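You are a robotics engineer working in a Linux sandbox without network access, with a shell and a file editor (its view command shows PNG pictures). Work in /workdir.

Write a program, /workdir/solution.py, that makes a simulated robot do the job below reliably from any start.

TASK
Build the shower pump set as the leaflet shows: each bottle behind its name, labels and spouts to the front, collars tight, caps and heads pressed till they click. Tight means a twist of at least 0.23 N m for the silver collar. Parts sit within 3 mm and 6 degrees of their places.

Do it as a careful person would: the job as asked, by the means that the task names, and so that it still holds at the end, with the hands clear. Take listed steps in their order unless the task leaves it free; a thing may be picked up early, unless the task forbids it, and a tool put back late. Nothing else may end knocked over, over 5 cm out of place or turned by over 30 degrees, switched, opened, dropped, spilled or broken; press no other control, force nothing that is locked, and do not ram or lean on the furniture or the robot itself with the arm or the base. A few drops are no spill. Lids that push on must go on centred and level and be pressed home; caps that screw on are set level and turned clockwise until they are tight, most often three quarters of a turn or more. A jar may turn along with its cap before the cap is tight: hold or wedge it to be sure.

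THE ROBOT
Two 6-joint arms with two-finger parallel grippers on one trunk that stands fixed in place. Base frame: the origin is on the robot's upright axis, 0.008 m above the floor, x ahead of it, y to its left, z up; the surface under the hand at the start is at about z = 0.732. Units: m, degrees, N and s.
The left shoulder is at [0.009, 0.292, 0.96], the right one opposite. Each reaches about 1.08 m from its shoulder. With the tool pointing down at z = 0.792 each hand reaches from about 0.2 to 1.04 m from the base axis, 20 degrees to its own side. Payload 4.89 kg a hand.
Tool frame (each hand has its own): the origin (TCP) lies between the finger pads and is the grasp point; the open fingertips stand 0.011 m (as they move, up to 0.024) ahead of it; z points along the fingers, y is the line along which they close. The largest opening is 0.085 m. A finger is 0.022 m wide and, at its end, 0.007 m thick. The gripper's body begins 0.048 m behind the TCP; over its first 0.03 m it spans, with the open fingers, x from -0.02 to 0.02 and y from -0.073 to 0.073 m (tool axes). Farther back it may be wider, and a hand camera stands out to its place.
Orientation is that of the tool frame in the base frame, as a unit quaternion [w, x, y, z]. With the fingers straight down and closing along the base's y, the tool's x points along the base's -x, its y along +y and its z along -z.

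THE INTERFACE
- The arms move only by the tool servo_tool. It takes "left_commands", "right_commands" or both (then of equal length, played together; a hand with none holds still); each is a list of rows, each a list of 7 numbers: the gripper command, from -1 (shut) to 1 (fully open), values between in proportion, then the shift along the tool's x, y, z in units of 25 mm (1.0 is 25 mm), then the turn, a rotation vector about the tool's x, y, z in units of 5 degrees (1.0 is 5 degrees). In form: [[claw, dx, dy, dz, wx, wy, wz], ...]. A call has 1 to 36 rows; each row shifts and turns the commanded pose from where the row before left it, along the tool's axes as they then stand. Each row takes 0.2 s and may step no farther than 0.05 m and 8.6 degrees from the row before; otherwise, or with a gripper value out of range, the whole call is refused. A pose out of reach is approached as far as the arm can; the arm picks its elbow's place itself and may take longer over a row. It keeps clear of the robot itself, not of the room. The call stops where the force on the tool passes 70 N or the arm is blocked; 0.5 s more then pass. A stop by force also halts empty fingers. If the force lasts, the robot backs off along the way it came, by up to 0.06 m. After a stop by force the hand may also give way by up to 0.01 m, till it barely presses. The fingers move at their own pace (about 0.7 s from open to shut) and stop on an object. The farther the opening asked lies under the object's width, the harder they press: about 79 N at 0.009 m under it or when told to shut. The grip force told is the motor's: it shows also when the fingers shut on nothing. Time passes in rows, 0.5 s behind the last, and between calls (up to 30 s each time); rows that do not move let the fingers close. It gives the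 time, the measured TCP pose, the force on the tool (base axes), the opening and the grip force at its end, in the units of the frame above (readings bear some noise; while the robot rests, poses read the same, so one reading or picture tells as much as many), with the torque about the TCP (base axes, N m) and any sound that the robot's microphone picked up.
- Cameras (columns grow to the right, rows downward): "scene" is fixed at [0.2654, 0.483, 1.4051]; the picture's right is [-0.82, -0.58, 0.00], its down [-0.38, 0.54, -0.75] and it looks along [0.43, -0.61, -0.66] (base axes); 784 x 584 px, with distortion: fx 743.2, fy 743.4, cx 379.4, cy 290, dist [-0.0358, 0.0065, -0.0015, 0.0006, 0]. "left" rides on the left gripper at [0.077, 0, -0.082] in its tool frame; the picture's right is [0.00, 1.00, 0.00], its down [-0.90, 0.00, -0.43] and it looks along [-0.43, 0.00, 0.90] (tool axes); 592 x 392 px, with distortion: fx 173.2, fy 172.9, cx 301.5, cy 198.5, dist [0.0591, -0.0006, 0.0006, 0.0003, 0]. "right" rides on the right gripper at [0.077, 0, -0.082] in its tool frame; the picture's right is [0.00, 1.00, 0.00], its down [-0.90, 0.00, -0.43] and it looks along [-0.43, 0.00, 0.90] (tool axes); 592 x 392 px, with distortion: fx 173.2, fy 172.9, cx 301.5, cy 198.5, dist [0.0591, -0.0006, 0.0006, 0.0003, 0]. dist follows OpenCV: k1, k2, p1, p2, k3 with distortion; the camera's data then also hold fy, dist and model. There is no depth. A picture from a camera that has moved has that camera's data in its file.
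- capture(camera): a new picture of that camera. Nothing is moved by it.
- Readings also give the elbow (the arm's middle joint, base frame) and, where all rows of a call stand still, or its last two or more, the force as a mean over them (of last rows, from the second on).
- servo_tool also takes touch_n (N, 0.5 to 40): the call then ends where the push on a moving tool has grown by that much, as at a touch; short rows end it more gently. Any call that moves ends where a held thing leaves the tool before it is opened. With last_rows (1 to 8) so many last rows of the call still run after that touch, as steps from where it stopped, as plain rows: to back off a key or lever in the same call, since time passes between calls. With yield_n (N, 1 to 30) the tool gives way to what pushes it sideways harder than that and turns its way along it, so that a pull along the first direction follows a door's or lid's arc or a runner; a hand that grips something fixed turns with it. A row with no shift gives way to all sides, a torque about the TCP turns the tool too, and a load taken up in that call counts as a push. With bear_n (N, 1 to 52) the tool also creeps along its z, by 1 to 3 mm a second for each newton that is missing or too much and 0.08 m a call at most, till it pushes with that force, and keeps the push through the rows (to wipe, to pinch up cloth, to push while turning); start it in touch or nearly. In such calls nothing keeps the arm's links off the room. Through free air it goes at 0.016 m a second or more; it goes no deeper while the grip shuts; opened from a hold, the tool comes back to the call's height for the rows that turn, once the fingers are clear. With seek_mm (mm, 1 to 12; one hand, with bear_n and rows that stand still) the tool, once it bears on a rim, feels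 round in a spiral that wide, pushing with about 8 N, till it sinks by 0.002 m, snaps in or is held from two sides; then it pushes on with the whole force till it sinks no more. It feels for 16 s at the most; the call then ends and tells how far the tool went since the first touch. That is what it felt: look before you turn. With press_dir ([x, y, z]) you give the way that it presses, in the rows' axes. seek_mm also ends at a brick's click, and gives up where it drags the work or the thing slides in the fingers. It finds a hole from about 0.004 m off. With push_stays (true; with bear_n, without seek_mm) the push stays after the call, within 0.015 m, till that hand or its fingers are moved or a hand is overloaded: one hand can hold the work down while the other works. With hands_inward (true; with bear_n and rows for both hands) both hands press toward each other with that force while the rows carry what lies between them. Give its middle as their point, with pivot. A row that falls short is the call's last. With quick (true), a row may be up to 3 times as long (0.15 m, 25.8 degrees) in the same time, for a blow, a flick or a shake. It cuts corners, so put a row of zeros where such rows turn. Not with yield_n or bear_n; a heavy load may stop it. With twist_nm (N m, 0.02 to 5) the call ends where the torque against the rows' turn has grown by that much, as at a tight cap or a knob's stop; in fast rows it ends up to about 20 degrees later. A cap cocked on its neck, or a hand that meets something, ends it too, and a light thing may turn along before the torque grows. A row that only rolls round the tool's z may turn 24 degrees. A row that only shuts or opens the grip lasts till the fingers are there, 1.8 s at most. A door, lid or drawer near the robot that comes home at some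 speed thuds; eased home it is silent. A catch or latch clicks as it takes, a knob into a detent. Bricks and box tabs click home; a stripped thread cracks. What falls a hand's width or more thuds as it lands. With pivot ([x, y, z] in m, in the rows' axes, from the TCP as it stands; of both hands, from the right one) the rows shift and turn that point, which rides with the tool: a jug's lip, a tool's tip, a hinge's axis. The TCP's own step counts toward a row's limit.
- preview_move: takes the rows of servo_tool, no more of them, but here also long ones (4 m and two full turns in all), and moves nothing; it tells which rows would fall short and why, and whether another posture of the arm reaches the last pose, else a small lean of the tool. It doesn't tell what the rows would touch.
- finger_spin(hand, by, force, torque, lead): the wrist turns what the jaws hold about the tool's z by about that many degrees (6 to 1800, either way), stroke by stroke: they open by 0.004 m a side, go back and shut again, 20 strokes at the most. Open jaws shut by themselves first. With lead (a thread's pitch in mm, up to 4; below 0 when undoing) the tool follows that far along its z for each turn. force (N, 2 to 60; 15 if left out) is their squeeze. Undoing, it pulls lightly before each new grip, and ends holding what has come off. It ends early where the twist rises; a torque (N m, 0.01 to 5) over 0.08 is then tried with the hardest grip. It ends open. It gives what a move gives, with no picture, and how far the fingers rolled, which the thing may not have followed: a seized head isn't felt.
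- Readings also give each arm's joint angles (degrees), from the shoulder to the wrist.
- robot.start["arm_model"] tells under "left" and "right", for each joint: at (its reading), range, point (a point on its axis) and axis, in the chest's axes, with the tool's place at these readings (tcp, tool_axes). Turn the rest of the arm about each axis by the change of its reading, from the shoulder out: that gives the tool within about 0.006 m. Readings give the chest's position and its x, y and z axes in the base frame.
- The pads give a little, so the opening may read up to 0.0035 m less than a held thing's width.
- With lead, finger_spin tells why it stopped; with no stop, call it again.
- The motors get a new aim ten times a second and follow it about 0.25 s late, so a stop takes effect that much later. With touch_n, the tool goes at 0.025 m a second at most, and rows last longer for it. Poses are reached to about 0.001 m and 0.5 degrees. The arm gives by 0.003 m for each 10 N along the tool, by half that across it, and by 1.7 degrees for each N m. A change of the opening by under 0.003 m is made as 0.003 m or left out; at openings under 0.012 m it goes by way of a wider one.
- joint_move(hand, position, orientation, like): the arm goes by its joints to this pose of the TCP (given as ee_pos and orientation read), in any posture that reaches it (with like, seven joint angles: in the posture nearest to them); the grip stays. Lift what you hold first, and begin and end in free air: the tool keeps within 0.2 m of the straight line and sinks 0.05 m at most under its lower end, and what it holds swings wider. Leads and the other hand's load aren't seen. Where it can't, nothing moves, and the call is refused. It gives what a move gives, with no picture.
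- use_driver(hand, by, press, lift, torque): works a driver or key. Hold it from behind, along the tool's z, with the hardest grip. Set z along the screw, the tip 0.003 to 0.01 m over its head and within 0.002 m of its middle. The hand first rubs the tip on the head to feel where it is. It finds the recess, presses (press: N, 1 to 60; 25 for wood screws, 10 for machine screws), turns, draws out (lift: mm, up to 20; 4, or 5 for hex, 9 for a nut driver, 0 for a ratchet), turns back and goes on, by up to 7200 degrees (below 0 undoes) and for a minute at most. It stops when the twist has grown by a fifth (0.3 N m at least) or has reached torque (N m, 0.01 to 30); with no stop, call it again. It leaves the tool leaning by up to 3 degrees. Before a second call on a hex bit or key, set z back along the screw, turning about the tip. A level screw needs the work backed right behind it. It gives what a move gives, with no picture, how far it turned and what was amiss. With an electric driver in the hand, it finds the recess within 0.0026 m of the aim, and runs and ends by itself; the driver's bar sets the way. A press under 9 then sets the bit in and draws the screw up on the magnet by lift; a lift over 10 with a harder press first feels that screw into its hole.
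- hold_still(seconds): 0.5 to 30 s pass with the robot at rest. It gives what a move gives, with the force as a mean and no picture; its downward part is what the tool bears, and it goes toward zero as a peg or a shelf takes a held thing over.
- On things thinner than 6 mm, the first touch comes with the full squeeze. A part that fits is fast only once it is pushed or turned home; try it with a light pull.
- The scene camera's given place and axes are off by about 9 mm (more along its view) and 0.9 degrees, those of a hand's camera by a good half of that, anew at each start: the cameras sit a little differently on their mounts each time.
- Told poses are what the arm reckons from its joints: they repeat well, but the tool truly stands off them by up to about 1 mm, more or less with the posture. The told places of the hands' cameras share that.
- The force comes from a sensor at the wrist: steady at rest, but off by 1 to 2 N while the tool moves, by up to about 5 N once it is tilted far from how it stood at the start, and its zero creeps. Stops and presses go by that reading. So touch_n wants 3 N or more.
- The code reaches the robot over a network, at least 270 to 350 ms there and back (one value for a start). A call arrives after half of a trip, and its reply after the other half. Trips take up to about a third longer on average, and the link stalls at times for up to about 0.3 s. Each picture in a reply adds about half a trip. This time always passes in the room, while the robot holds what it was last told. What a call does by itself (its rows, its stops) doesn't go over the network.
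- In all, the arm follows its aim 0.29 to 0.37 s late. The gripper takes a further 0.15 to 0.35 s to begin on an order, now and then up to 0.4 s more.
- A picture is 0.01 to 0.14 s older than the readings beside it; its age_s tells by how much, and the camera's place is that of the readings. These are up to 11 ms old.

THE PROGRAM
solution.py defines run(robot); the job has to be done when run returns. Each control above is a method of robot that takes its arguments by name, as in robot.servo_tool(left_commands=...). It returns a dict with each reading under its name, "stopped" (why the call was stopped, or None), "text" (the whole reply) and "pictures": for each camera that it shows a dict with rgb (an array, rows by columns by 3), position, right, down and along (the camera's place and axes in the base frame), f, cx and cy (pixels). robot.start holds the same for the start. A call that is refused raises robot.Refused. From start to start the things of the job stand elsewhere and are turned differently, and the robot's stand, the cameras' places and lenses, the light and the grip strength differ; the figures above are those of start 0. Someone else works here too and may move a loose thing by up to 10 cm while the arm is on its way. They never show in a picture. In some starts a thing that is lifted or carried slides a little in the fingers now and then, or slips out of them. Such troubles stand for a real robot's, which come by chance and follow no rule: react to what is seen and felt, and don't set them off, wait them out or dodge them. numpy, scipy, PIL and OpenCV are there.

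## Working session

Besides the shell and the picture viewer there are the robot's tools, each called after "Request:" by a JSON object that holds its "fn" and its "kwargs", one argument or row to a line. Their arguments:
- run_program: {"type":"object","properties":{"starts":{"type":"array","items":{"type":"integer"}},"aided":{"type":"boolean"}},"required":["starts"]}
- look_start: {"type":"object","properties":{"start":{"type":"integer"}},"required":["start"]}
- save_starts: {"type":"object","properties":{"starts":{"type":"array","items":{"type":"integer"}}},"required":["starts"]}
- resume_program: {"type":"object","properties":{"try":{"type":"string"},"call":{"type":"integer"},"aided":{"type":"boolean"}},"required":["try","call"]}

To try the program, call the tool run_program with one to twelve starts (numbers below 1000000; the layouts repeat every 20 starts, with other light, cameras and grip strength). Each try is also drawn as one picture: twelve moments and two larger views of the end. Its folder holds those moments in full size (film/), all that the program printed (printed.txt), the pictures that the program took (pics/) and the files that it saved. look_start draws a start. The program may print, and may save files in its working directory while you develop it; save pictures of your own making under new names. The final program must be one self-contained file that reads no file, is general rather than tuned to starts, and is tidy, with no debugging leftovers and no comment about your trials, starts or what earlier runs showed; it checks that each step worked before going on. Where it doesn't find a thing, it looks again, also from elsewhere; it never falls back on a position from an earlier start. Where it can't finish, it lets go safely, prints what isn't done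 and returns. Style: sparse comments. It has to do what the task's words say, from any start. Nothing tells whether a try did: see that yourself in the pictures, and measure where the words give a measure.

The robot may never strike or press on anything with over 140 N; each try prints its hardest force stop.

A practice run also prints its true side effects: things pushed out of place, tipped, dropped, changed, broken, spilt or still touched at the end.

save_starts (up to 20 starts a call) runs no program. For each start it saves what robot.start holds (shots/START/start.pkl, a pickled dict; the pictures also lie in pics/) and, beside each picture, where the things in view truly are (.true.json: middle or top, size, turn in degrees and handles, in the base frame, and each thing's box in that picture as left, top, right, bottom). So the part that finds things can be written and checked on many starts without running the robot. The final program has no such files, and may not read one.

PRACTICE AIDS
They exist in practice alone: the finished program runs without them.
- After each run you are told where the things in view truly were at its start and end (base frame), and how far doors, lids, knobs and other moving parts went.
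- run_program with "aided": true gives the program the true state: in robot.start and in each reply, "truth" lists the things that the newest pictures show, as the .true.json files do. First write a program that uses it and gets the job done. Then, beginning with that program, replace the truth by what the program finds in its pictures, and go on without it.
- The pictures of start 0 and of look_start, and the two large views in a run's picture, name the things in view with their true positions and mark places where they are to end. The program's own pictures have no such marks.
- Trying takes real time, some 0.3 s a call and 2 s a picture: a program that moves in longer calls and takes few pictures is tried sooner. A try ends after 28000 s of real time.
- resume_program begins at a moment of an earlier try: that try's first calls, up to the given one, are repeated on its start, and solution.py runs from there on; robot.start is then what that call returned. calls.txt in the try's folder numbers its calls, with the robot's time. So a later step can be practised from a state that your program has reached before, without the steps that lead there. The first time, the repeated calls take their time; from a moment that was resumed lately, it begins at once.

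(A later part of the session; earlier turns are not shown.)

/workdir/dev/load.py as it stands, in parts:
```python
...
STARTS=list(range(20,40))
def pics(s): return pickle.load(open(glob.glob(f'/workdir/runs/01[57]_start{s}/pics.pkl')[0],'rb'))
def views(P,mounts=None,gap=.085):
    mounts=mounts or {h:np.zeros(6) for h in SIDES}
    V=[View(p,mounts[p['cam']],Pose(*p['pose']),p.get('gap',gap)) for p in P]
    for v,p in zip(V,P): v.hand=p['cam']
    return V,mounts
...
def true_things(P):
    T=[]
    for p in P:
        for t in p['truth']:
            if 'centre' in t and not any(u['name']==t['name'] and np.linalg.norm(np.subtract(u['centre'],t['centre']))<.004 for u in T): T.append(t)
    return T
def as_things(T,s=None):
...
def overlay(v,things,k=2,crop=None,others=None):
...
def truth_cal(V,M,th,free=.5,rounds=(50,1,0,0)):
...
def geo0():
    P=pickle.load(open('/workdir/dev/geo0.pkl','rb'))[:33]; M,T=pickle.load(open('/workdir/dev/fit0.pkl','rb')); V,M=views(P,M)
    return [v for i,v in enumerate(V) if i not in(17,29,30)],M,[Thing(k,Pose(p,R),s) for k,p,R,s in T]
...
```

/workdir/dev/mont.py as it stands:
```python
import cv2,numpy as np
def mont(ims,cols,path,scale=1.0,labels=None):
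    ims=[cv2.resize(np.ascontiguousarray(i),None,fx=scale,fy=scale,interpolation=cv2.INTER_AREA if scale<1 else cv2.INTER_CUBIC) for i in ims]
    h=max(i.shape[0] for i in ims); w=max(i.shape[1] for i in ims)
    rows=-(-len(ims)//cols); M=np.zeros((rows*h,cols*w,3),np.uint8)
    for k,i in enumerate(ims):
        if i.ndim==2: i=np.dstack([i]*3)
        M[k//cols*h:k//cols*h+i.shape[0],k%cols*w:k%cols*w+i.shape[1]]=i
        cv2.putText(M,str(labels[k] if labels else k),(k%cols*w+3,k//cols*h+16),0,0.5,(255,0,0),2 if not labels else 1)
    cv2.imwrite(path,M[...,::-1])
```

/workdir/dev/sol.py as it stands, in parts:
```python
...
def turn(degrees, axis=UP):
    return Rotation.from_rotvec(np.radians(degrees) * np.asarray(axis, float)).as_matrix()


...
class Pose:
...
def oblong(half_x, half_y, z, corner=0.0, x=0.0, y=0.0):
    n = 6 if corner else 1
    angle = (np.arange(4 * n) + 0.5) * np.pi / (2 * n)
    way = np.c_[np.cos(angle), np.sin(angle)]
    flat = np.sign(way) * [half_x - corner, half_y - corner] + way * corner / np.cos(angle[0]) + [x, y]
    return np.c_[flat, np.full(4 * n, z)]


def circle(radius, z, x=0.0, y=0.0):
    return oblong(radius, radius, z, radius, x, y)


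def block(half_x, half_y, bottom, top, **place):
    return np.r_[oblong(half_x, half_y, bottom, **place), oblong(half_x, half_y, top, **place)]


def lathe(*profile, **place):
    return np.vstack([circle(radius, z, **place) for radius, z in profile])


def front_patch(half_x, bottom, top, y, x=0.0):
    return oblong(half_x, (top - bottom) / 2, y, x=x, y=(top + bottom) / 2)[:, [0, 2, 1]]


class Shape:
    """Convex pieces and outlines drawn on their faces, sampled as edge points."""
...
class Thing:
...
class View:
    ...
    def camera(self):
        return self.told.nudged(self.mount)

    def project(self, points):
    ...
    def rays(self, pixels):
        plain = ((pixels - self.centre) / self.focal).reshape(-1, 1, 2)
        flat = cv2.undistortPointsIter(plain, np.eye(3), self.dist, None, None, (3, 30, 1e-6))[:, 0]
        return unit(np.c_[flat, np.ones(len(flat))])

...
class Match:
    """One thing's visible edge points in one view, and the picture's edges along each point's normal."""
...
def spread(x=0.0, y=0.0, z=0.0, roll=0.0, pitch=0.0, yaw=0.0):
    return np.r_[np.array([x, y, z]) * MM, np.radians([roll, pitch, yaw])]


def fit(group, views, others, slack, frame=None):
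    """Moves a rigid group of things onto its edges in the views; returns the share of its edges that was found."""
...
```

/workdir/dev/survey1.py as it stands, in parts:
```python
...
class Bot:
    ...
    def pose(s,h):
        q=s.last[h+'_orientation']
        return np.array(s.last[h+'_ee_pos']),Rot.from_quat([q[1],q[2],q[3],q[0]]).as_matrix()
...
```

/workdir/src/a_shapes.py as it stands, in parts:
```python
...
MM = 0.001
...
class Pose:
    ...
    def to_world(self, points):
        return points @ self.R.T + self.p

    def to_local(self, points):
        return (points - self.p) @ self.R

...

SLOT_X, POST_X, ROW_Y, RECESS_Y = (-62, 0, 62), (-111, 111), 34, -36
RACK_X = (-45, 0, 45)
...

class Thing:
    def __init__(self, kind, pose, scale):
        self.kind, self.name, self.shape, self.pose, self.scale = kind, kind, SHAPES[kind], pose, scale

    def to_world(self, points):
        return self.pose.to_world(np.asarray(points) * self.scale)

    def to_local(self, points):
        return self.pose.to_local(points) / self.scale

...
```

View /workdir/pics/m.png

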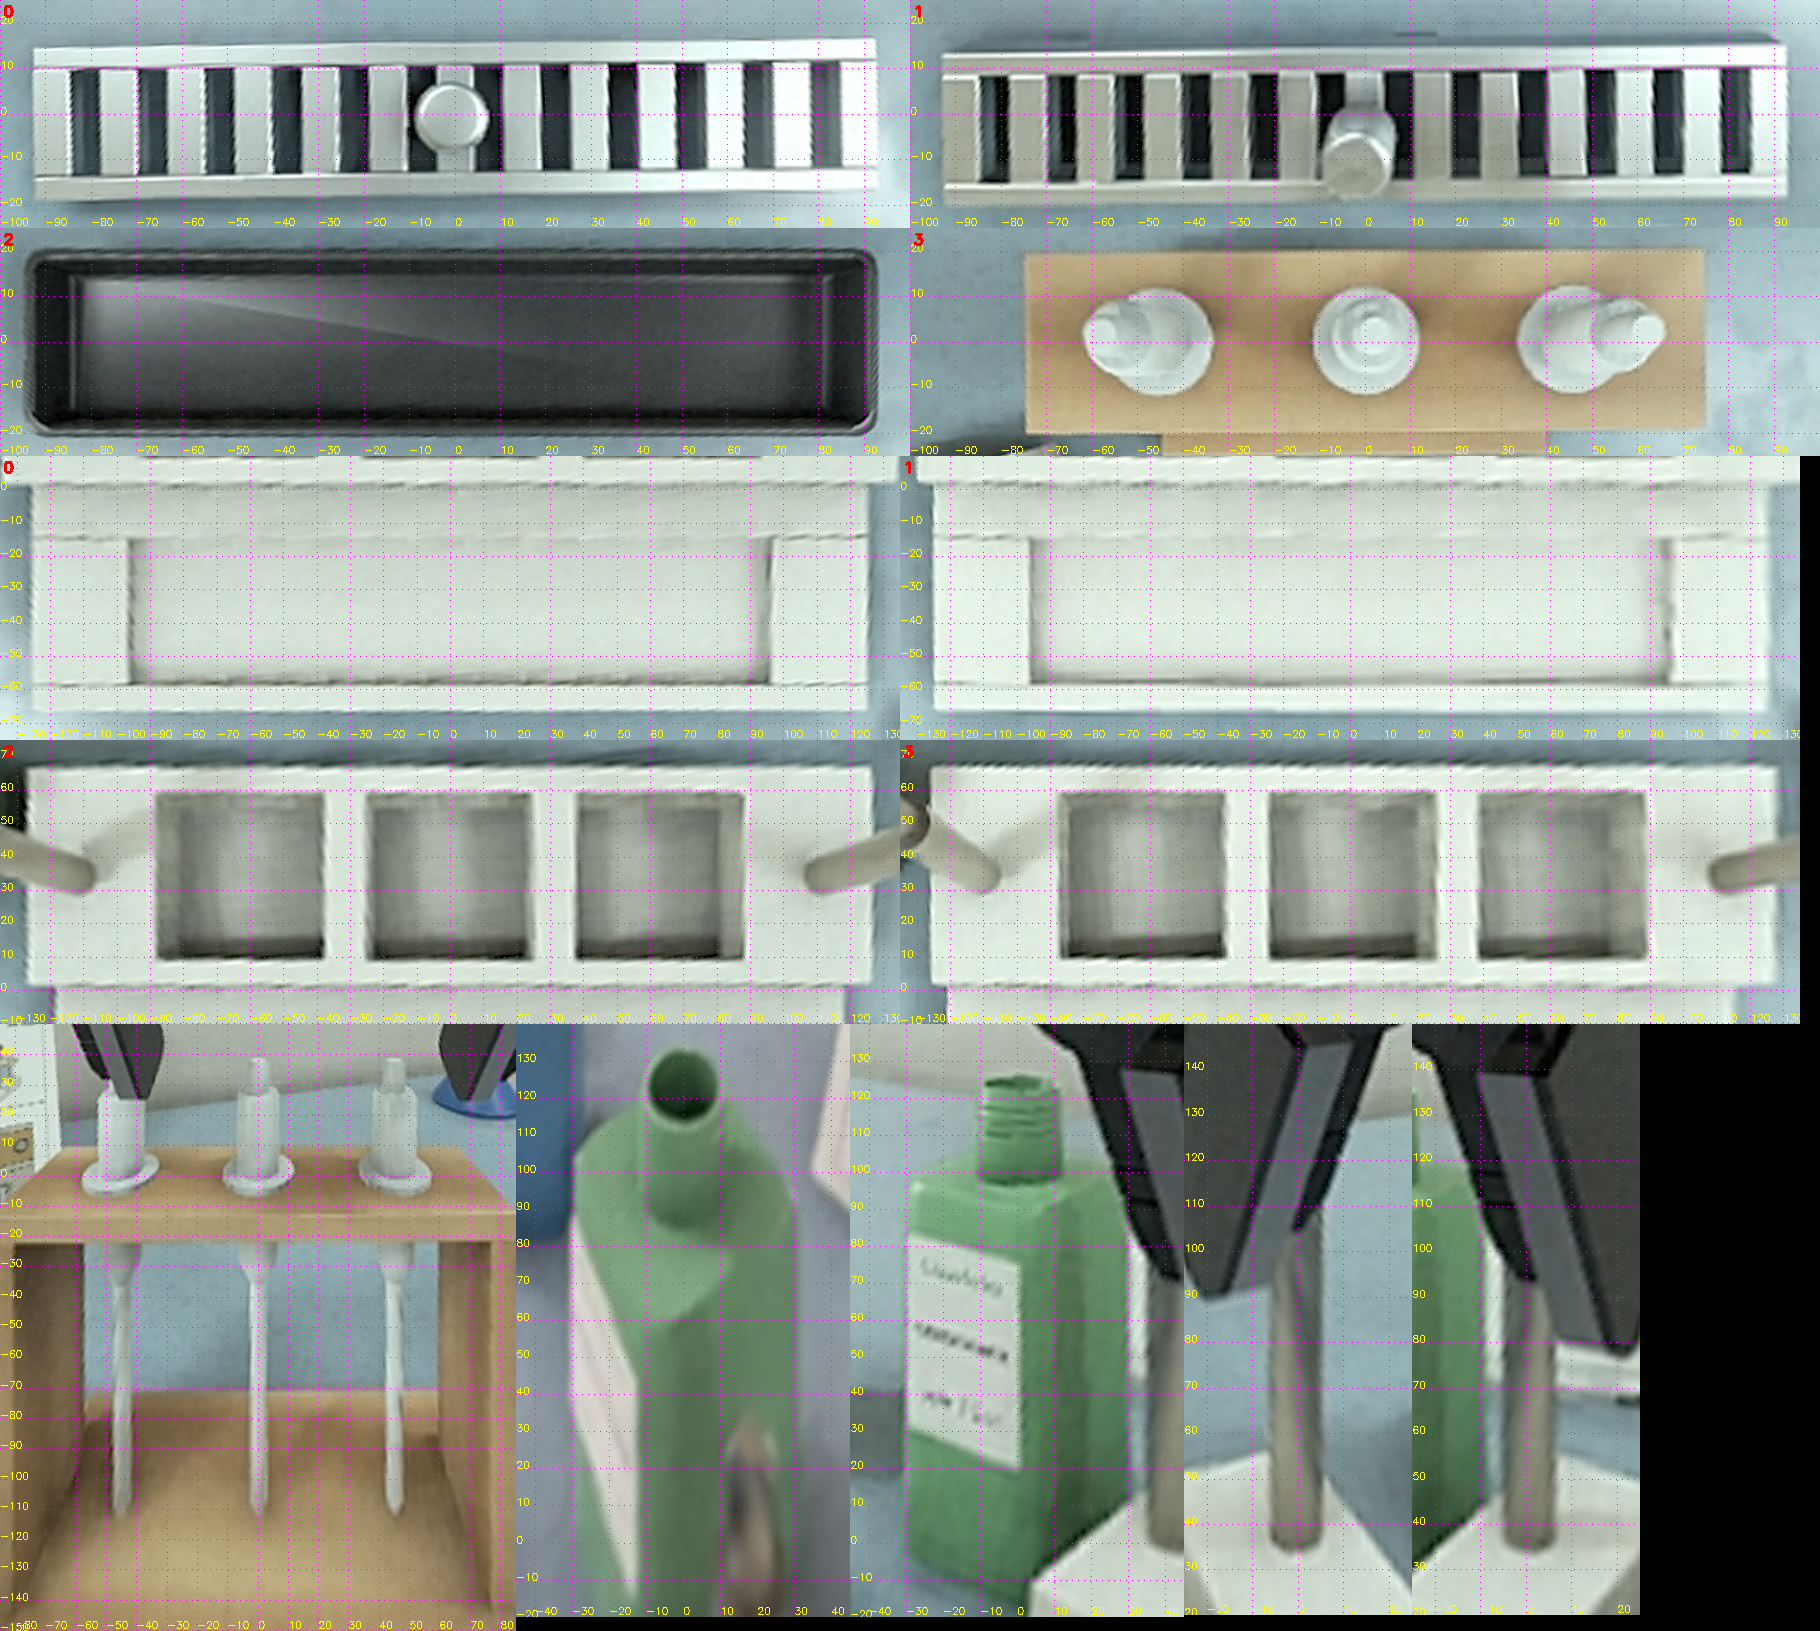

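```bash
cd /workdir; cat > dev/t_dims.py <<'E'
from load import *
V,M,th=geo0(); K=lambda k:[t for t in th if t.kind==k]
pm=sorted(K('pump'),key=lambda t:t.pose.p[1]); s=th[0].scale
if not K('rack'): th.append(Thing('rack',Pose([*pm[1].pose.p[:2],.732],turn(-115)),s))
if not K('cap'):
  for v,uv in((V[18],(170/.55,(715-648)/.55)),(V[27],((1182-978)/.55,(890-864)/.55))):
    c=v.camera; d=c.R@v.rays(np.array([uv]))[0]; p=c.p+d*(.742-c.p[2])/d[2]; t=Thing('cap',Pose([*p[:2],.732]),s); print(fit([t],V,th,spread(3,3)),t.pose.p); th.append(t)
D={
'grate':("Shape([block(hx,hy,0,h), lathe((r,h),(r,top))],[oblong(sx,sy,h,x=p*(k-5.5)) for k in range(12)],4)",dict(h=7.5,hx=90.5,hy=16.5,r=7,top=24,sx=3.2,sy=11.5,p=14.4)),
'tray':("Shape([np.r_[oblong(bx,by,0,c),oblong(hx,hy,h,c)]],spacing=4)",dict(hx=95,hy=21,bx=95,by=21,h=17,c=5)),
'stand':("Shape([block(hx,(hy+2)/2,0,a,y=(2-hy)/2), block(hx,32,0,b,y=34)]+[lathe((r,b),(r,sh),x=x,y=py) for x in (-px,px)]+[lathe((r2,sh),(r2,top),x=x,y=py) for x in (-px,px)],[oblong(w,w,b,x=x,y=y) for x in (-p,0,p)]+[oblong(rx,ry,a,y=ryy)],4)",dict(hx=125,hy=66,a=17.5,b=33.5,r=5.5,sh=114,py=34,px=111,r2=4,top=135,w=25,y=34,p=62,rx=96,ry=22,ryy=-36)),
'bottle':("Shape([np.r_[block(w,w,0,sh,corner=c),circle(r,nk)],lathe((r,nk),(r2,top))],[circle(ri,top),front_patch(lw,l0,l1,-w-.05)],4)",dict(w=24,sh=96,c=6,r=12,r2=12,nk=104,top=124,ri=9.5,lw=18,l0=25,l1=78)),
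'plate':("Shape([block(hx,hy,0,h)],[circle(r,h,x) for x in (-p,0,p)]+[circle(r2,h,x) for x in (-px,px)],4)",dict(hx=125,hy=23,h=10,r=13.5,r2=4.5,p=62,px=111)),
'cap':("Shape([lathe((r,0),(r,a),(r1,b),(r2,c))])",dict(r=9.2,a=14,r1=7.5,b=18,r2=4,c=20.6)),
'pump':("Shape([lathe((r,0),(r,a)),lathe((r1,a),(r1,b)),lathe((r2,b),(r2,c)),lathe((r3,d),(r3,0)),lathe((r4,e),(r4,d))])",dict(r=11.5,a=2.2,r1=7,b=29,r2=3.6,c=38,r3=6.5,d=-29,r4=2.7,e=-110)),
'collar':("Shape([lathe((r,0),(r1,h))],[circle(ri,h)])",dict(r=16,r1=16,h=16,ri=7.75)),
'head':("Shape([lathe((r,0),(r1,h)),block(w,(l-10)/2,a,b,y=-(l+10)/2)])",dict(r=11,r1=11,h=20,w=3.75,l=46,a=12,b=19)),
'rack':("Shape([block(hx,hy,a,b),block(hx,by,0,c)]+[block(4,hy,c,a,x=x*(hx-4)) for x in(-1,1)],spacing=4)",dict(hx=75,hy=20,a=118,b=126,by=36,c=10)),
}
def setshape(k):
    e,d=D[k]; sh=eval(e,{**vars(sol),**d})
    for t in K(k): t.shape=sh
for k in D: setshape(k)
def score(k):
    setshape(k); a=b=0
    for t in K(k):
        near=[o for o in th if np.linalg.norm(o.pose.p[:2]-t.pose.p[:2])<.07]
        for v in sorted(V,key=lambda v:np.linalg.norm(v.camera.p-t.pose.p))[:12 if len(K(k))<2 else 6]:
            m=Match(t,v,near); a+=m.weight@(m.trust*np.exp(-.5*(m.peaks/.7)**2)).max(1); b+=m.weight.sum()
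    return a/b
for it in range(2):
    for t in th: fit([t],V,th,spread(2,2,1*(t.kind=='pump'),0,0,2))
    print(truth_cal(V,M,th,1,(0,0)),th[0].scale)
    for k,(e,d) in D.items():
        for n in d:
            x0=d[n]; c=x0+np.array([-2,-1,-.5,0,.5,1,2] if it==0 else [-1,-.5,-.25,0,.25,.5,1])*(.15 if (k,n)==('grate','p') else 1); sc=[]
            for x in c: d[n]=x; sc.append(score(k)-.001*abs(x-x0))
            d[n]=round(float(c[np.argmax(sc)]),2)
        print(k,round(score(k),2),d,flush=True)
pickle.dump((M,[(t.kind,t.pose.p,t.pose.R,t.scale) for t in th]),open('dev/fit0.pkl','wb'))
print([(t.pose.p[2]-.732)/t.scale for t in K('pump')])
E
time python3 dev/t_dims.py
```

```text
0.7245750920199704 [ 0.50450871 -0.51184884  0.732     ]
0.7080119977247351 [0.69301501 0.17167058 0.732     ]
0.5981439917420885 1.0109068611779506
grate 0.68 {'h': 7.5, 'hx': 90.5, 'hy': 16.5, 'r': 6.5, 'top': 23.0, 'sx': 3.2, 'sy': 11.5, 'p': 14.47}
tray 0.67 {'hx': 94.0, 'hy': 21.0, 'bx': 94.5, 'by': 20.0, 'h': 16.0, 'c': 4.0}
stand 0.63 {'hx': 125.5, 'hy': 66.0, 'a': 18.0, 'b': 35.5, 'r': 5.5, 'sh': 113.0, 'py': 34.0, 'px': 110.5, 'r2': 3.5, 'top': 133.0, 'w': 25.0, 'y': 34.0, 'p': 62.5, 'rx': 96.5, 'ry': 22.5, 'ryy': -36.5}
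bottle 0.5 {'w': 23.5, 'sh': 95.0, 'c': 6.0, 'r': 12.0, 'r2': 10.0, 'nk': 104.0, 'top': 123.0, 'ri': 9.5, 'lw': 18.0, 'l0': 27.0, 'l1': 80.0}
plate 0.75 {'hx': 125.0, 'hy': 23.0, 'h': 10.0, 'r': 13.0, 'r2': 4.0, 'p': 62.0, 'px': 110.0}
cap 0.64 {'r': 9.2, 'a': 16.0, 'r1': 8.5, 'b': 18.0, 'r2': 3.5, 'c': 20.1}
pump 0.57 {'r': 11.5, 'a': 2.7, 'r1': 7.0, 'b': 28.0, 'r2': 3.6, 'c': 38.0, 'r3': 5.5, 'd': -28.5, 'r4': 2.7, 'e': -108.0}
collar 0.57 {'r': 15.5, 'r1': 15.0, 'h': 15.5, 'ri': 7.25}
head 0.48 {'r': 10.5, 'r1': 9.0, 'h': 20.0, 'w': 3.25, 'l': 45.5, 'a': 14.0, 'b': 19.0}
rack 0.49 {'hx': 75.0, 'hy': 19.5, 'a': 118.0, 'b': 126.0, 'by': 38.0, 'c': 9.5}
0.6625839337956781 1.0124189719365209
grate 0.72 {'h': 7.25, 'hx': 90.75, 'hy': 16.25, 'r': 6.75, 'top': 23.0, 'sx': 3.2, 'sy': 11.75, 'p': 14.47}
tray 0.68 {'hx': 94.25, 'hy': 21.0, 'bx': 94.25, 'by': 20.0, 'h': 16.0, 'c': 3.5}
stand 0.67 {'hx': 125.25, 'hy': 66.25, 'a': 18.0, 'b': 36.5, 'r': 5.75, 'sh': 112.75, 'py': 34.0, 'px': 110.0, 'r2': 3.5, 'top': 133.0, 'w': 25.0, 'y': 34.0, 'p': 62.25, 'rx': 96.5, 'ry': 22.25, 'ryy': -36.5}
bottle 0.53 {'w': 23.5, 'sh': 95.25, 'c': 6.0, 'r': 12.25, 'r2': 9.0, 'nk': 104.0, 'top': 123.0, 'ri': 9.25, 'lw': 18.0, 'l0': 27.25, 'l1': 80.25}
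plate 0.79 {'hx': 125.0, 'hy': 23.0, 'h': 9.75, 'r': 13.25, 'r2': 4.5, 'p': 62.0, 'px': 110.0}
cap 0.69 {'r': 9.45, 'a': 16.0, 'r1': 8.5, 'b': 18.0, 'r2': 3.5, 'c': 20.1}
pump 0.58 {'r': 11.5, 'a': 2.95, 'r1': 7.0, 'b': 28.0, 'r2': 3.6, 'c': 38.25, 'r3': 5.75, 'd': -28.25, 'r4': 2.7, 'e': -107.0}
collar 0.61 {'r': 15.75, 'r1': 15.25, 'h': 15.25, 'ri': 7.25}
head 0.52 {'r': 10.75, 'r1': 9.0, 'h': 20.0, 'w': 3.25, 'l': 45.75, 'a': 14.0, 'b': 19.0}
rack 0.58 {'hx': 74.75, 'hy': 19.75, 'a': 118.5, 'b': 126.0, 'by': 38.5, 'c': 10.5}
[np.float64(0.12486286661598503), np.float64(0.12546889968153027), np.float64(0.12539835615794867)]
real	1m14.088s
user	1m15.512s
sys	0m0.472s
```

```bash
cd /workdir; python3 - <<'E'
s=open('src/a_shapes.py').read()
a=s.index('SLOT_X, POST_X'); b=s.index('class Thing')
s=s[:a]+'''SLOT_X, POST_X, RACK_X = (-62, 0, 62), (-110, 110), (-45, 0, 45)
ROW_Y, RECESS_Y, RACK_TOP = 34, -36, 125.5
LABEL = front_patch(18, 27, 80, -23.9)
SHAPES = {
    'stand': Shape([block(125, 34, 0, 18, y=-32), block(125, 32, 0, 36, y=ROW_Y)]
                   + [lathe((5.8, 36), (5.8, 113.5), x=x, y=ROW_Y) for x in POST_X]
                   + [lathe((3.5, 113.5), (3.5, 134), x=x, y=ROW_Y) for x in POST_X],
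                   [oblong(25, 25, 36, x=x, y=ROW_Y) for x in SLOT_X], 4),
    'tray': Shape([block(94.7, 20.8, 0, 16.5, corner=4)], spacing=4),
    'grate': Shape([block(90.6, 16.4, 2, 7), lathe((6.8, 7), (6.8, 23.5))],
                   [oblong(3.2, 11.6, 7, x=14.47 * (k - 5.5)) for k in range(12)], 4),
    'bottle': Shape([np.r_[block(23.8, 23.8, 0, 95.5, corner=6.5), circle(13, 100)], lathe((11.8, 100), (11.5, 123.5))],
                    [circle(9.3, 123.5), LABEL], 4),
    'plate': Shape([block(125, 23, 0, 10)], [circle(13.3, 10, x) for x in SLOT_X] + [circle(4.4, 10, x) for x in POST_X], 4),
    'cap': Shape([lathe((9.3, 0), (9.3, 15.5), (7.8, 18.5), (3.5, 20.5))]),
    'pump': Shape([lathe((11.5, 0), (11.5, 2.7)), lathe((7, 2.7), (7, 28)), lathe((3.6, 28), (3.6, 38)),
                   lathe((6, -28), (6, 0)), lathe((2.7, -109), (2.7, -28))]),
    'collar': Shape([lathe((15.8, 0), (15.6, 15.6))], [circle(7.4, 15.6)]),
    'head': Shape([lathe((10.9, 0), (10.7, 19.6)), block(3.3, 18, 13, 19, y=-28)]),
    'rack': Shape([block(75, 20, 118, RACK_TOP), block(75, 39, 0, 10)] + [block(4, 20, 10, 118, x=x) for x in (-71, 71)], spacing=5),
}


'''+s[b:]
open('src/a_shapes.py','w').write(s)
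E
cat > dev/t1.py <<'E'
from load import *
V,M,th=geo0(); K=lambda k:[t for t in th if t.kind==k]
print(truth_cal(V,M,th,1,(0,0)),th[0].scale)
pickle.dump((M,[(t.kind,t.pose.p,t.pose.R,t.scale) for t in th]),open('dev/fit0.pkl','wb'))
ims=[]
for k,o,rad,n in(('stand',(110,34,120),25,3),('stand',(-110,34,120),25,3),('bottle',(0,0,105),40,6),('head',(0,-12,12),38,6),('collar',(0,0,8),24,3),('cap',(0,0,10),18,3),('pump',(0,0,18),28,3),('grate',(80,0,5),28,2),('tray',(85,0,8),30,1)):
    c=[]
    for t in K(k):
        X=t.to_world(np.array(o)*MM)
        for v in V:
            uv=v.project(X)
            if 40<uv[0]<550 and 20<uv[1]<215: c.append((v.camera.to_local(X)[2],v,t,X))
    for d,v,t,X in sorted(c,key=lambda a:a[0])[:n]:
        r=int(rad*MM/d*173); im=overlay(v,[t],int(np.ceil(150/r)),(X,r),th); ims.append(cv2.resize((255*(im/255.)**.7).astype(np.uint8),(300,300),interpolation=cv2.INTER_AREA))
mont(ims,6,'pics/m.png')
E
python3 dev/t1.py
```

```text
0.6630764017374935 1.0120326872195762
```

View /workdir/pics/m.png

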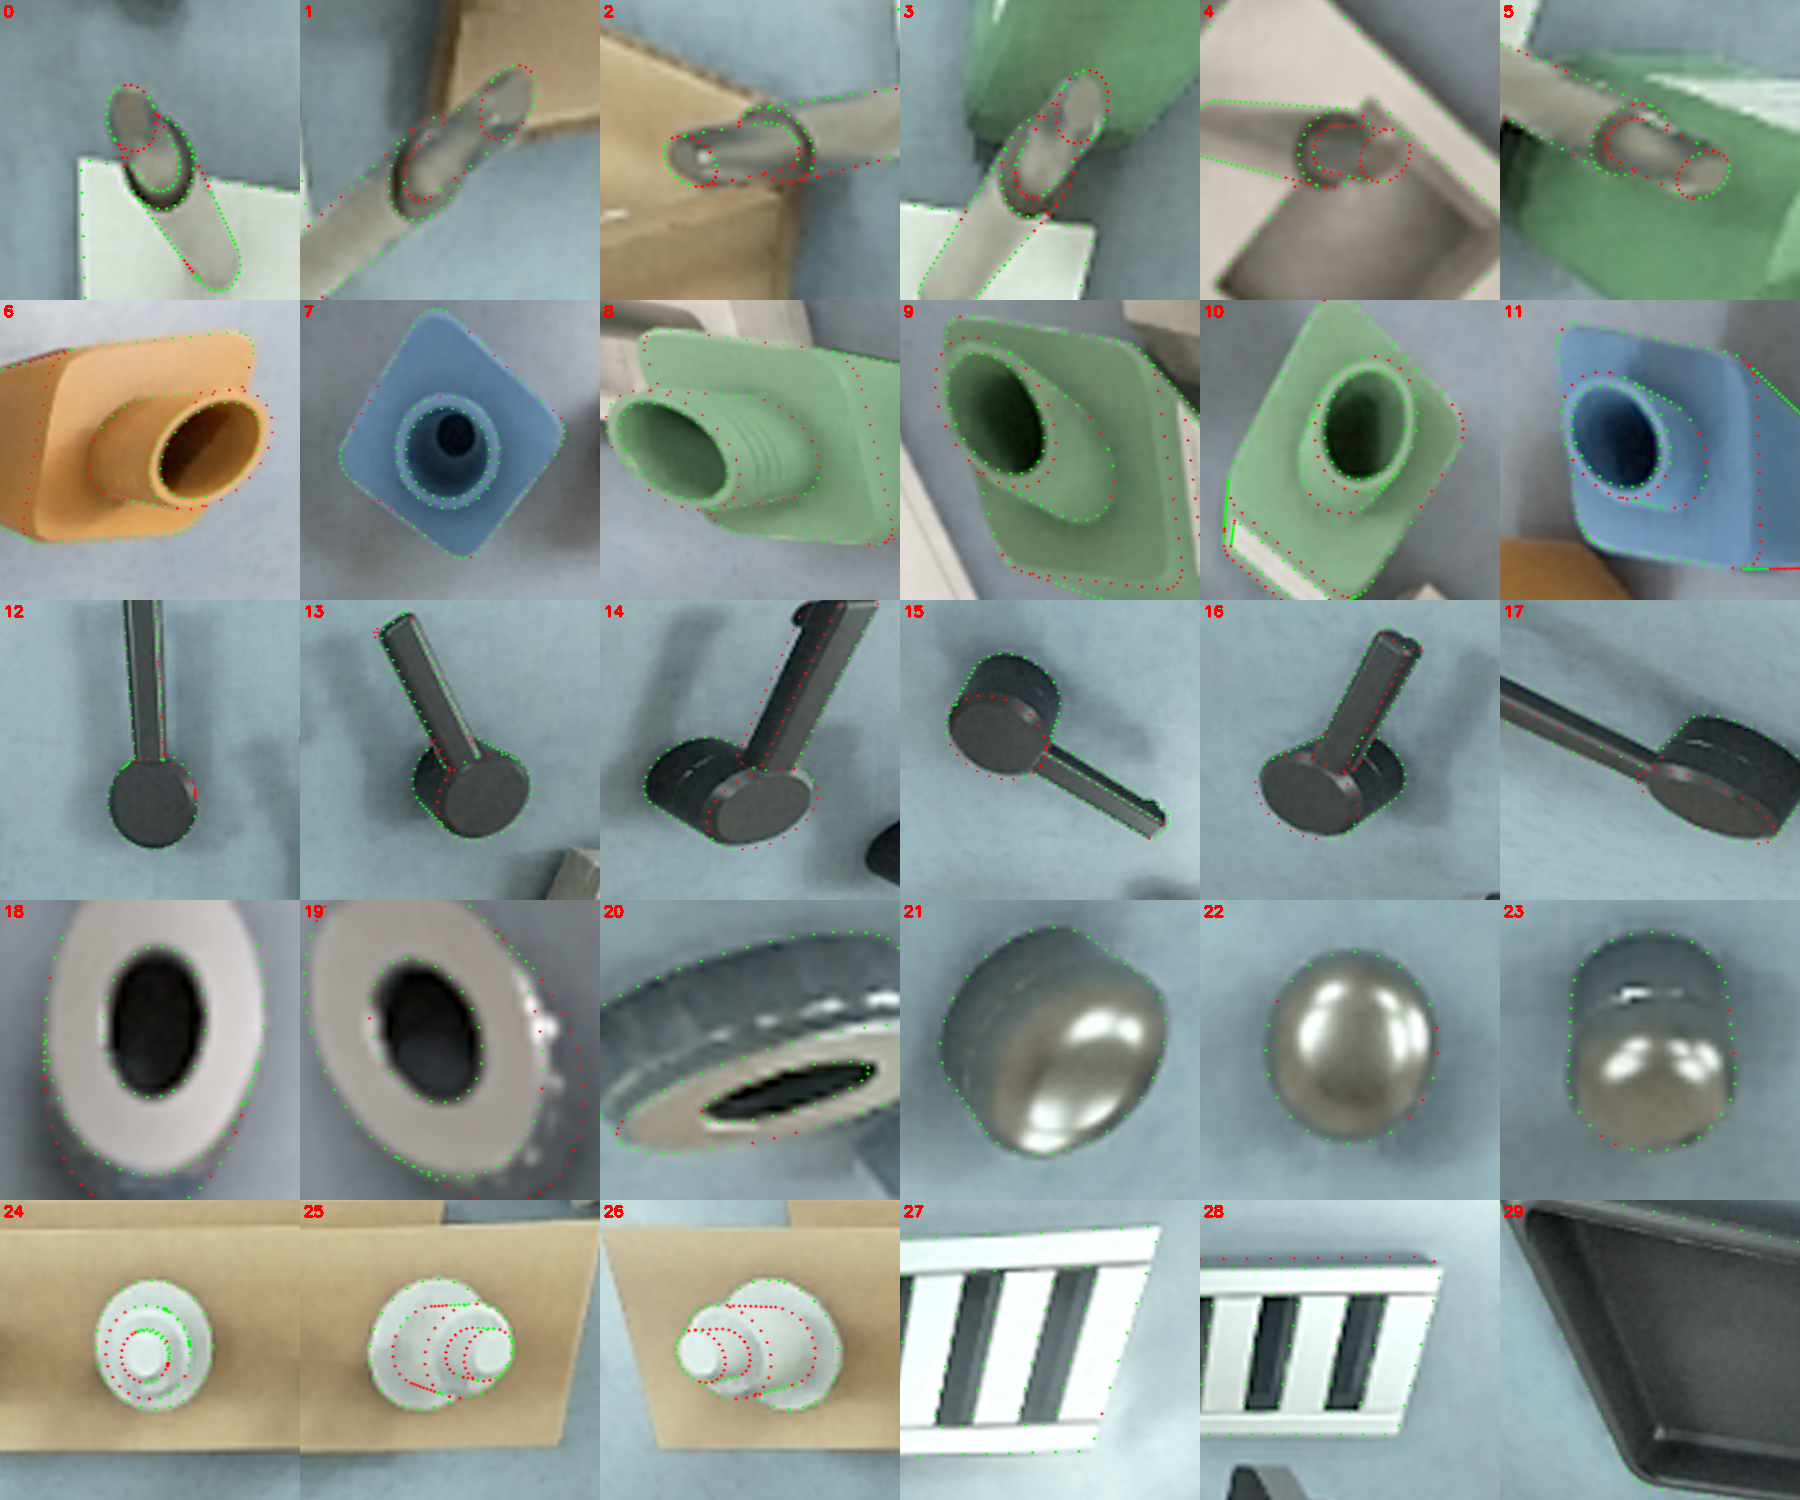

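```bash
cd /workdir; python3 - <<'E'
s=open('dev/t_dims.py').read()
a=s.index('D={'); b=s.index('def setshape')
s=s[:a]+'''D={
'bottle':("Shape([np.r_[block(w,w,z0,sh,corner=c),oblong(w2,w2,nk,c-2)],lathe((r,nk),(r,top))],[circle(ri,top),front_patch(lw,l0,l1,-w-.05)],4)",dict(w=24,z0=.5,sh=96,w2=22,c=6,r=11.7,nk=99,top=123.5,ri=9.4,lw=18,l0=27,l1=80)),
'cap':("Shape([lathe((r,0),(r,a),(r1,b),(r2,c))])",dict(r=9.3,a=15.5,r1=7.8,b=18.5,r2=3.5,c=20.5)),
'head':("Shape([lathe((r,0),(r,h1),(r1,h)),np.r_[block(w,(l-10)/2,a+1,b-1,y=-(l+10)/2),block(w-1,(l-10)/2-.5,a,b,y=-(l+10)/2+.5)]])",dict(r=11,r1=9.5,h1=18.5,h=20,w=3.6,l=46,a=13.5,b=19.6)),
}
'''+s[b:]
open('dev/t_dims.py','w').write(s.replace('range(2)','range(1,4)'))
E
python3 dev/t_dims.py | tail -4
```

```text
bottle 0.56 {'w': 23.5, 'z0': 0.25, 'sh': 97.0, 'w2': 21.75, 'c': 6.75, 'r': 11.7, 'nk': 98.5, 'top': 123.5, 'ri': 9.4, 'lw': 18.0, 'l0': 29.5, 'l1': 82.0}
cap 0.7 {'r': 9.3, 'a': 16.25, 'r1': 8.05, 'b': 18.5, 'r2': 3.5, 'c': 20.5}
head 0.77 {'r': 10.75, 'r1': 8.75, 'h1': 18.0, 'h': 20.0, 'w': 3.85, 'l': 45.75, 'a': 13.5, 'b': 19.1}
[np.float64(0.12491384226534503), np.float64(0.1254737574468779), np.float64(0.12545510571372182)]
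```

```bash
cd /workdir; python3 - <<'E'
import re
s=open('src/a_shapes.py').read()
s=s.replace("front_patch(18, 27, 80, -23.9)","front_patch(18, 29, 82, -23.8)")
s=s.replace("np.r_[block(23.8, 23.8, 0, 95.5, corner=6.5), circle(13, 100)], lathe((11.8, 100), (11.5, 123.5))","np.r_[block(23.7, 23.7, 0, 97, corner=6.7), oblong(22, 22, 99, 5)], lathe((11.7, 99), (11.7, 123.5))").replace("circle(9.3, 123.5)","circle(9.4, 123.5)")
s=s.replace("(9.3, 15.5), (7.8, 18.5)","(9.3, 16), (8, 18.5)")
s=s.replace("lathe((10.9, 0), (10.7, 19.6)), block(3.3, 18, 13, 19, y=-28)]","lathe((10.8, 0), (10.8, 18), (8.8, 20)),\n                   np.r_[block(3.8, 18, 14.5, 18.2, y=-27.8), block(2.8, 18, 13.5, 19.2, y=-27)]]")
open('src/a_shapes.py','w').write(s)
E
cat > dev/t_cal2.py <<'E'
from load import *
M0=pickle.load(open('dev/mounts.pkl','rb')); out={}
for s in STARTS:
    P=pics(s); M=M0[s]
    for m in M.values(): m[:3]=np.clip(m[:3],-.006,.006)
    V,M=views(P[:12],M); th,sc,z=as_things(true_things(P[:12]))
    q=truth_cal(V,M,th,.5,(1,1,0)); out[s]=M,[(t.kind,t.pose.p,t.pose.R,t.scale,t.name) for t in th]
    print(s,f'{q:.2f} {sc:.4f} {th[0].scale/sc:.4f}',*[f'{(m[:3]*1e3).round(1)} {np.degrees(m[3:]).round(2)}' for m in M.values()],flush=True)
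pickle.dump(out,open('dev/cal.pkl','wb'))
E
python3 dev/t_cal2.py; cat > dev/t1.py <<'E'
from load import *
ims=[]
for s in (20,22,27,34):
  for k in (0,1):
    P=pics(s)[k:12:2]; im=np.mean([p['rgb'] for p in P],0)[200:]; ims.append((255*(im/255)**.6).astype(np.uint8))
mont(ims,2,'pics/m.png',1.6)
E
python3 dev/t1.py
```

```text
20 0.67 1.0131 0.9983 [ 2.5  2.4 -2.1] [ 0.16  0.2  -0.1 ] [  2.6  -4.1 -16.9] [ 0.34 -0.31  0.01]
21 0.68 0.9843 0.9997 [ 0.9  3.1 -6.9] [-0.5   0.37 -0.14] [-5.1  1.2 -4.1] [ 0.14 -0.08  0.34]
22 0.66 1.0445 0.9992 [ -1.8  -0.1 -12.3] [-0.33 -0.08 -0.3 ] [1.6 3.5 6.4] [-0.21 -0.45 -0.09]
23 0.68 1.0497 0.9979 [-3.9  6.3  1.4] [-0.55  0.23  0.33] [-1.2 -3.4 -4.4] [-0.63 -0.06 -0.23]
24 0.63 1.0654 0.9992 [2.  3.4 2.8] [ 0.1   0.05 -0.46] [-0.5 -4.3 -2.8] [-0.4  -0.15 -0.17]
25 0.64 0.9738 0.9997 [ 6.  -2.2  8. ] [ 0.35 -0.38 -0.08] [ 3.8 -1.1  3.4] [-0.5  -0.42  0.19]
26 0.66 1.0393 0.9975 [0.9 2.  2.4] [ 0.12 -0.09 -0.19] [ 1.9 -0.8 12.4] [-0.09  0.01 -0.45]
27 0.67 0.9607 0.9987 [ 3.9 -2.3 -3.3] [-0.36  0.12  0.13] [-4.5 -5.5 -2.5] [0.02 0.38 0.42]
28 0.64 0.9607 0.9981 [5.9 2.9 0.6] [-0.43 -0.16  0.12] [ 0.2  0.4 -7.9] [-0.2   0.35  0.33]
29 0.65 0.9398 0.9981 [ 0.9 -0.4 -0.2] [-0.    0.34  0.2 ] [  2.6   3.8 -12.1] [-0.51  0.33  0.08]
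30 0.65 0.9869 0.9982 [-2.  -0.4 -2.7] [ 0.09 -0.04 -0.16] [ 3.3 -1.6  3.8] [-0.58  0.5  -0.01]
31 0.61 1.0000 1.0011 [-4.2  3.4 -9. ] [-0.03  0.14  0.19] [ 2.5 -1.  -3.6] [-0.24 -0.4  -0.01]
32 0.69 0.9607 0.9974 [  5.1  -2.2 -10.3] [-0.44 -0.21  0.18] [ 2.3 -7.6  9.3] [ 0.01 -0.13  0.38]
33 0.69 0.9398 0.9992 [ 7.6 -1.  -7.6] [ 0.38 -0.4  -0.25] [-0.6  0.1 -1.8] [ 0.36  0.43 -0.28]
34 0.63 0.9372 0.9965 [0.7 7.1 6.4] [ 0.63  0.09 -0.4 ] [-6.1  4.8  8.5] [ 0.03 -0.09  0.69]
35 0.66 1.0471 0.9983 [ 1.1  5.  -3.4] [-0.44  0.08  0.32] [-2.8 -3.1 -9.4] [ 0.24  0.12 -0.34]
36 0.66 1.0209 0.9990 [-2.   2.1  8.4] [ 0.54  0.19 -0.08] [ -2.5   0.1 -20.7] [-0.21  0.62 -0.42]
37 0.67 0.9555 1.0011 [ 1.5  5.3 12.7] [-0.02 -0.27 -0.37] [ 5.9 -8.7 -3.9] [-0.33 -0.   -0.23]
38 0.66 0.9843 1.0008 [-3.7  2.8  3.2] [-0.29 -0.13  0.39] [-0.6 -0.1 -1.8] [ 0.18 -0.07  0.09]
39 0.66 0.9267 0.9968 [4.  0.8 2.8] [-0.62 -0.86  0.2 ] [2.8 2.2 2.5] [-0.44 -0.41 -0.07]
```

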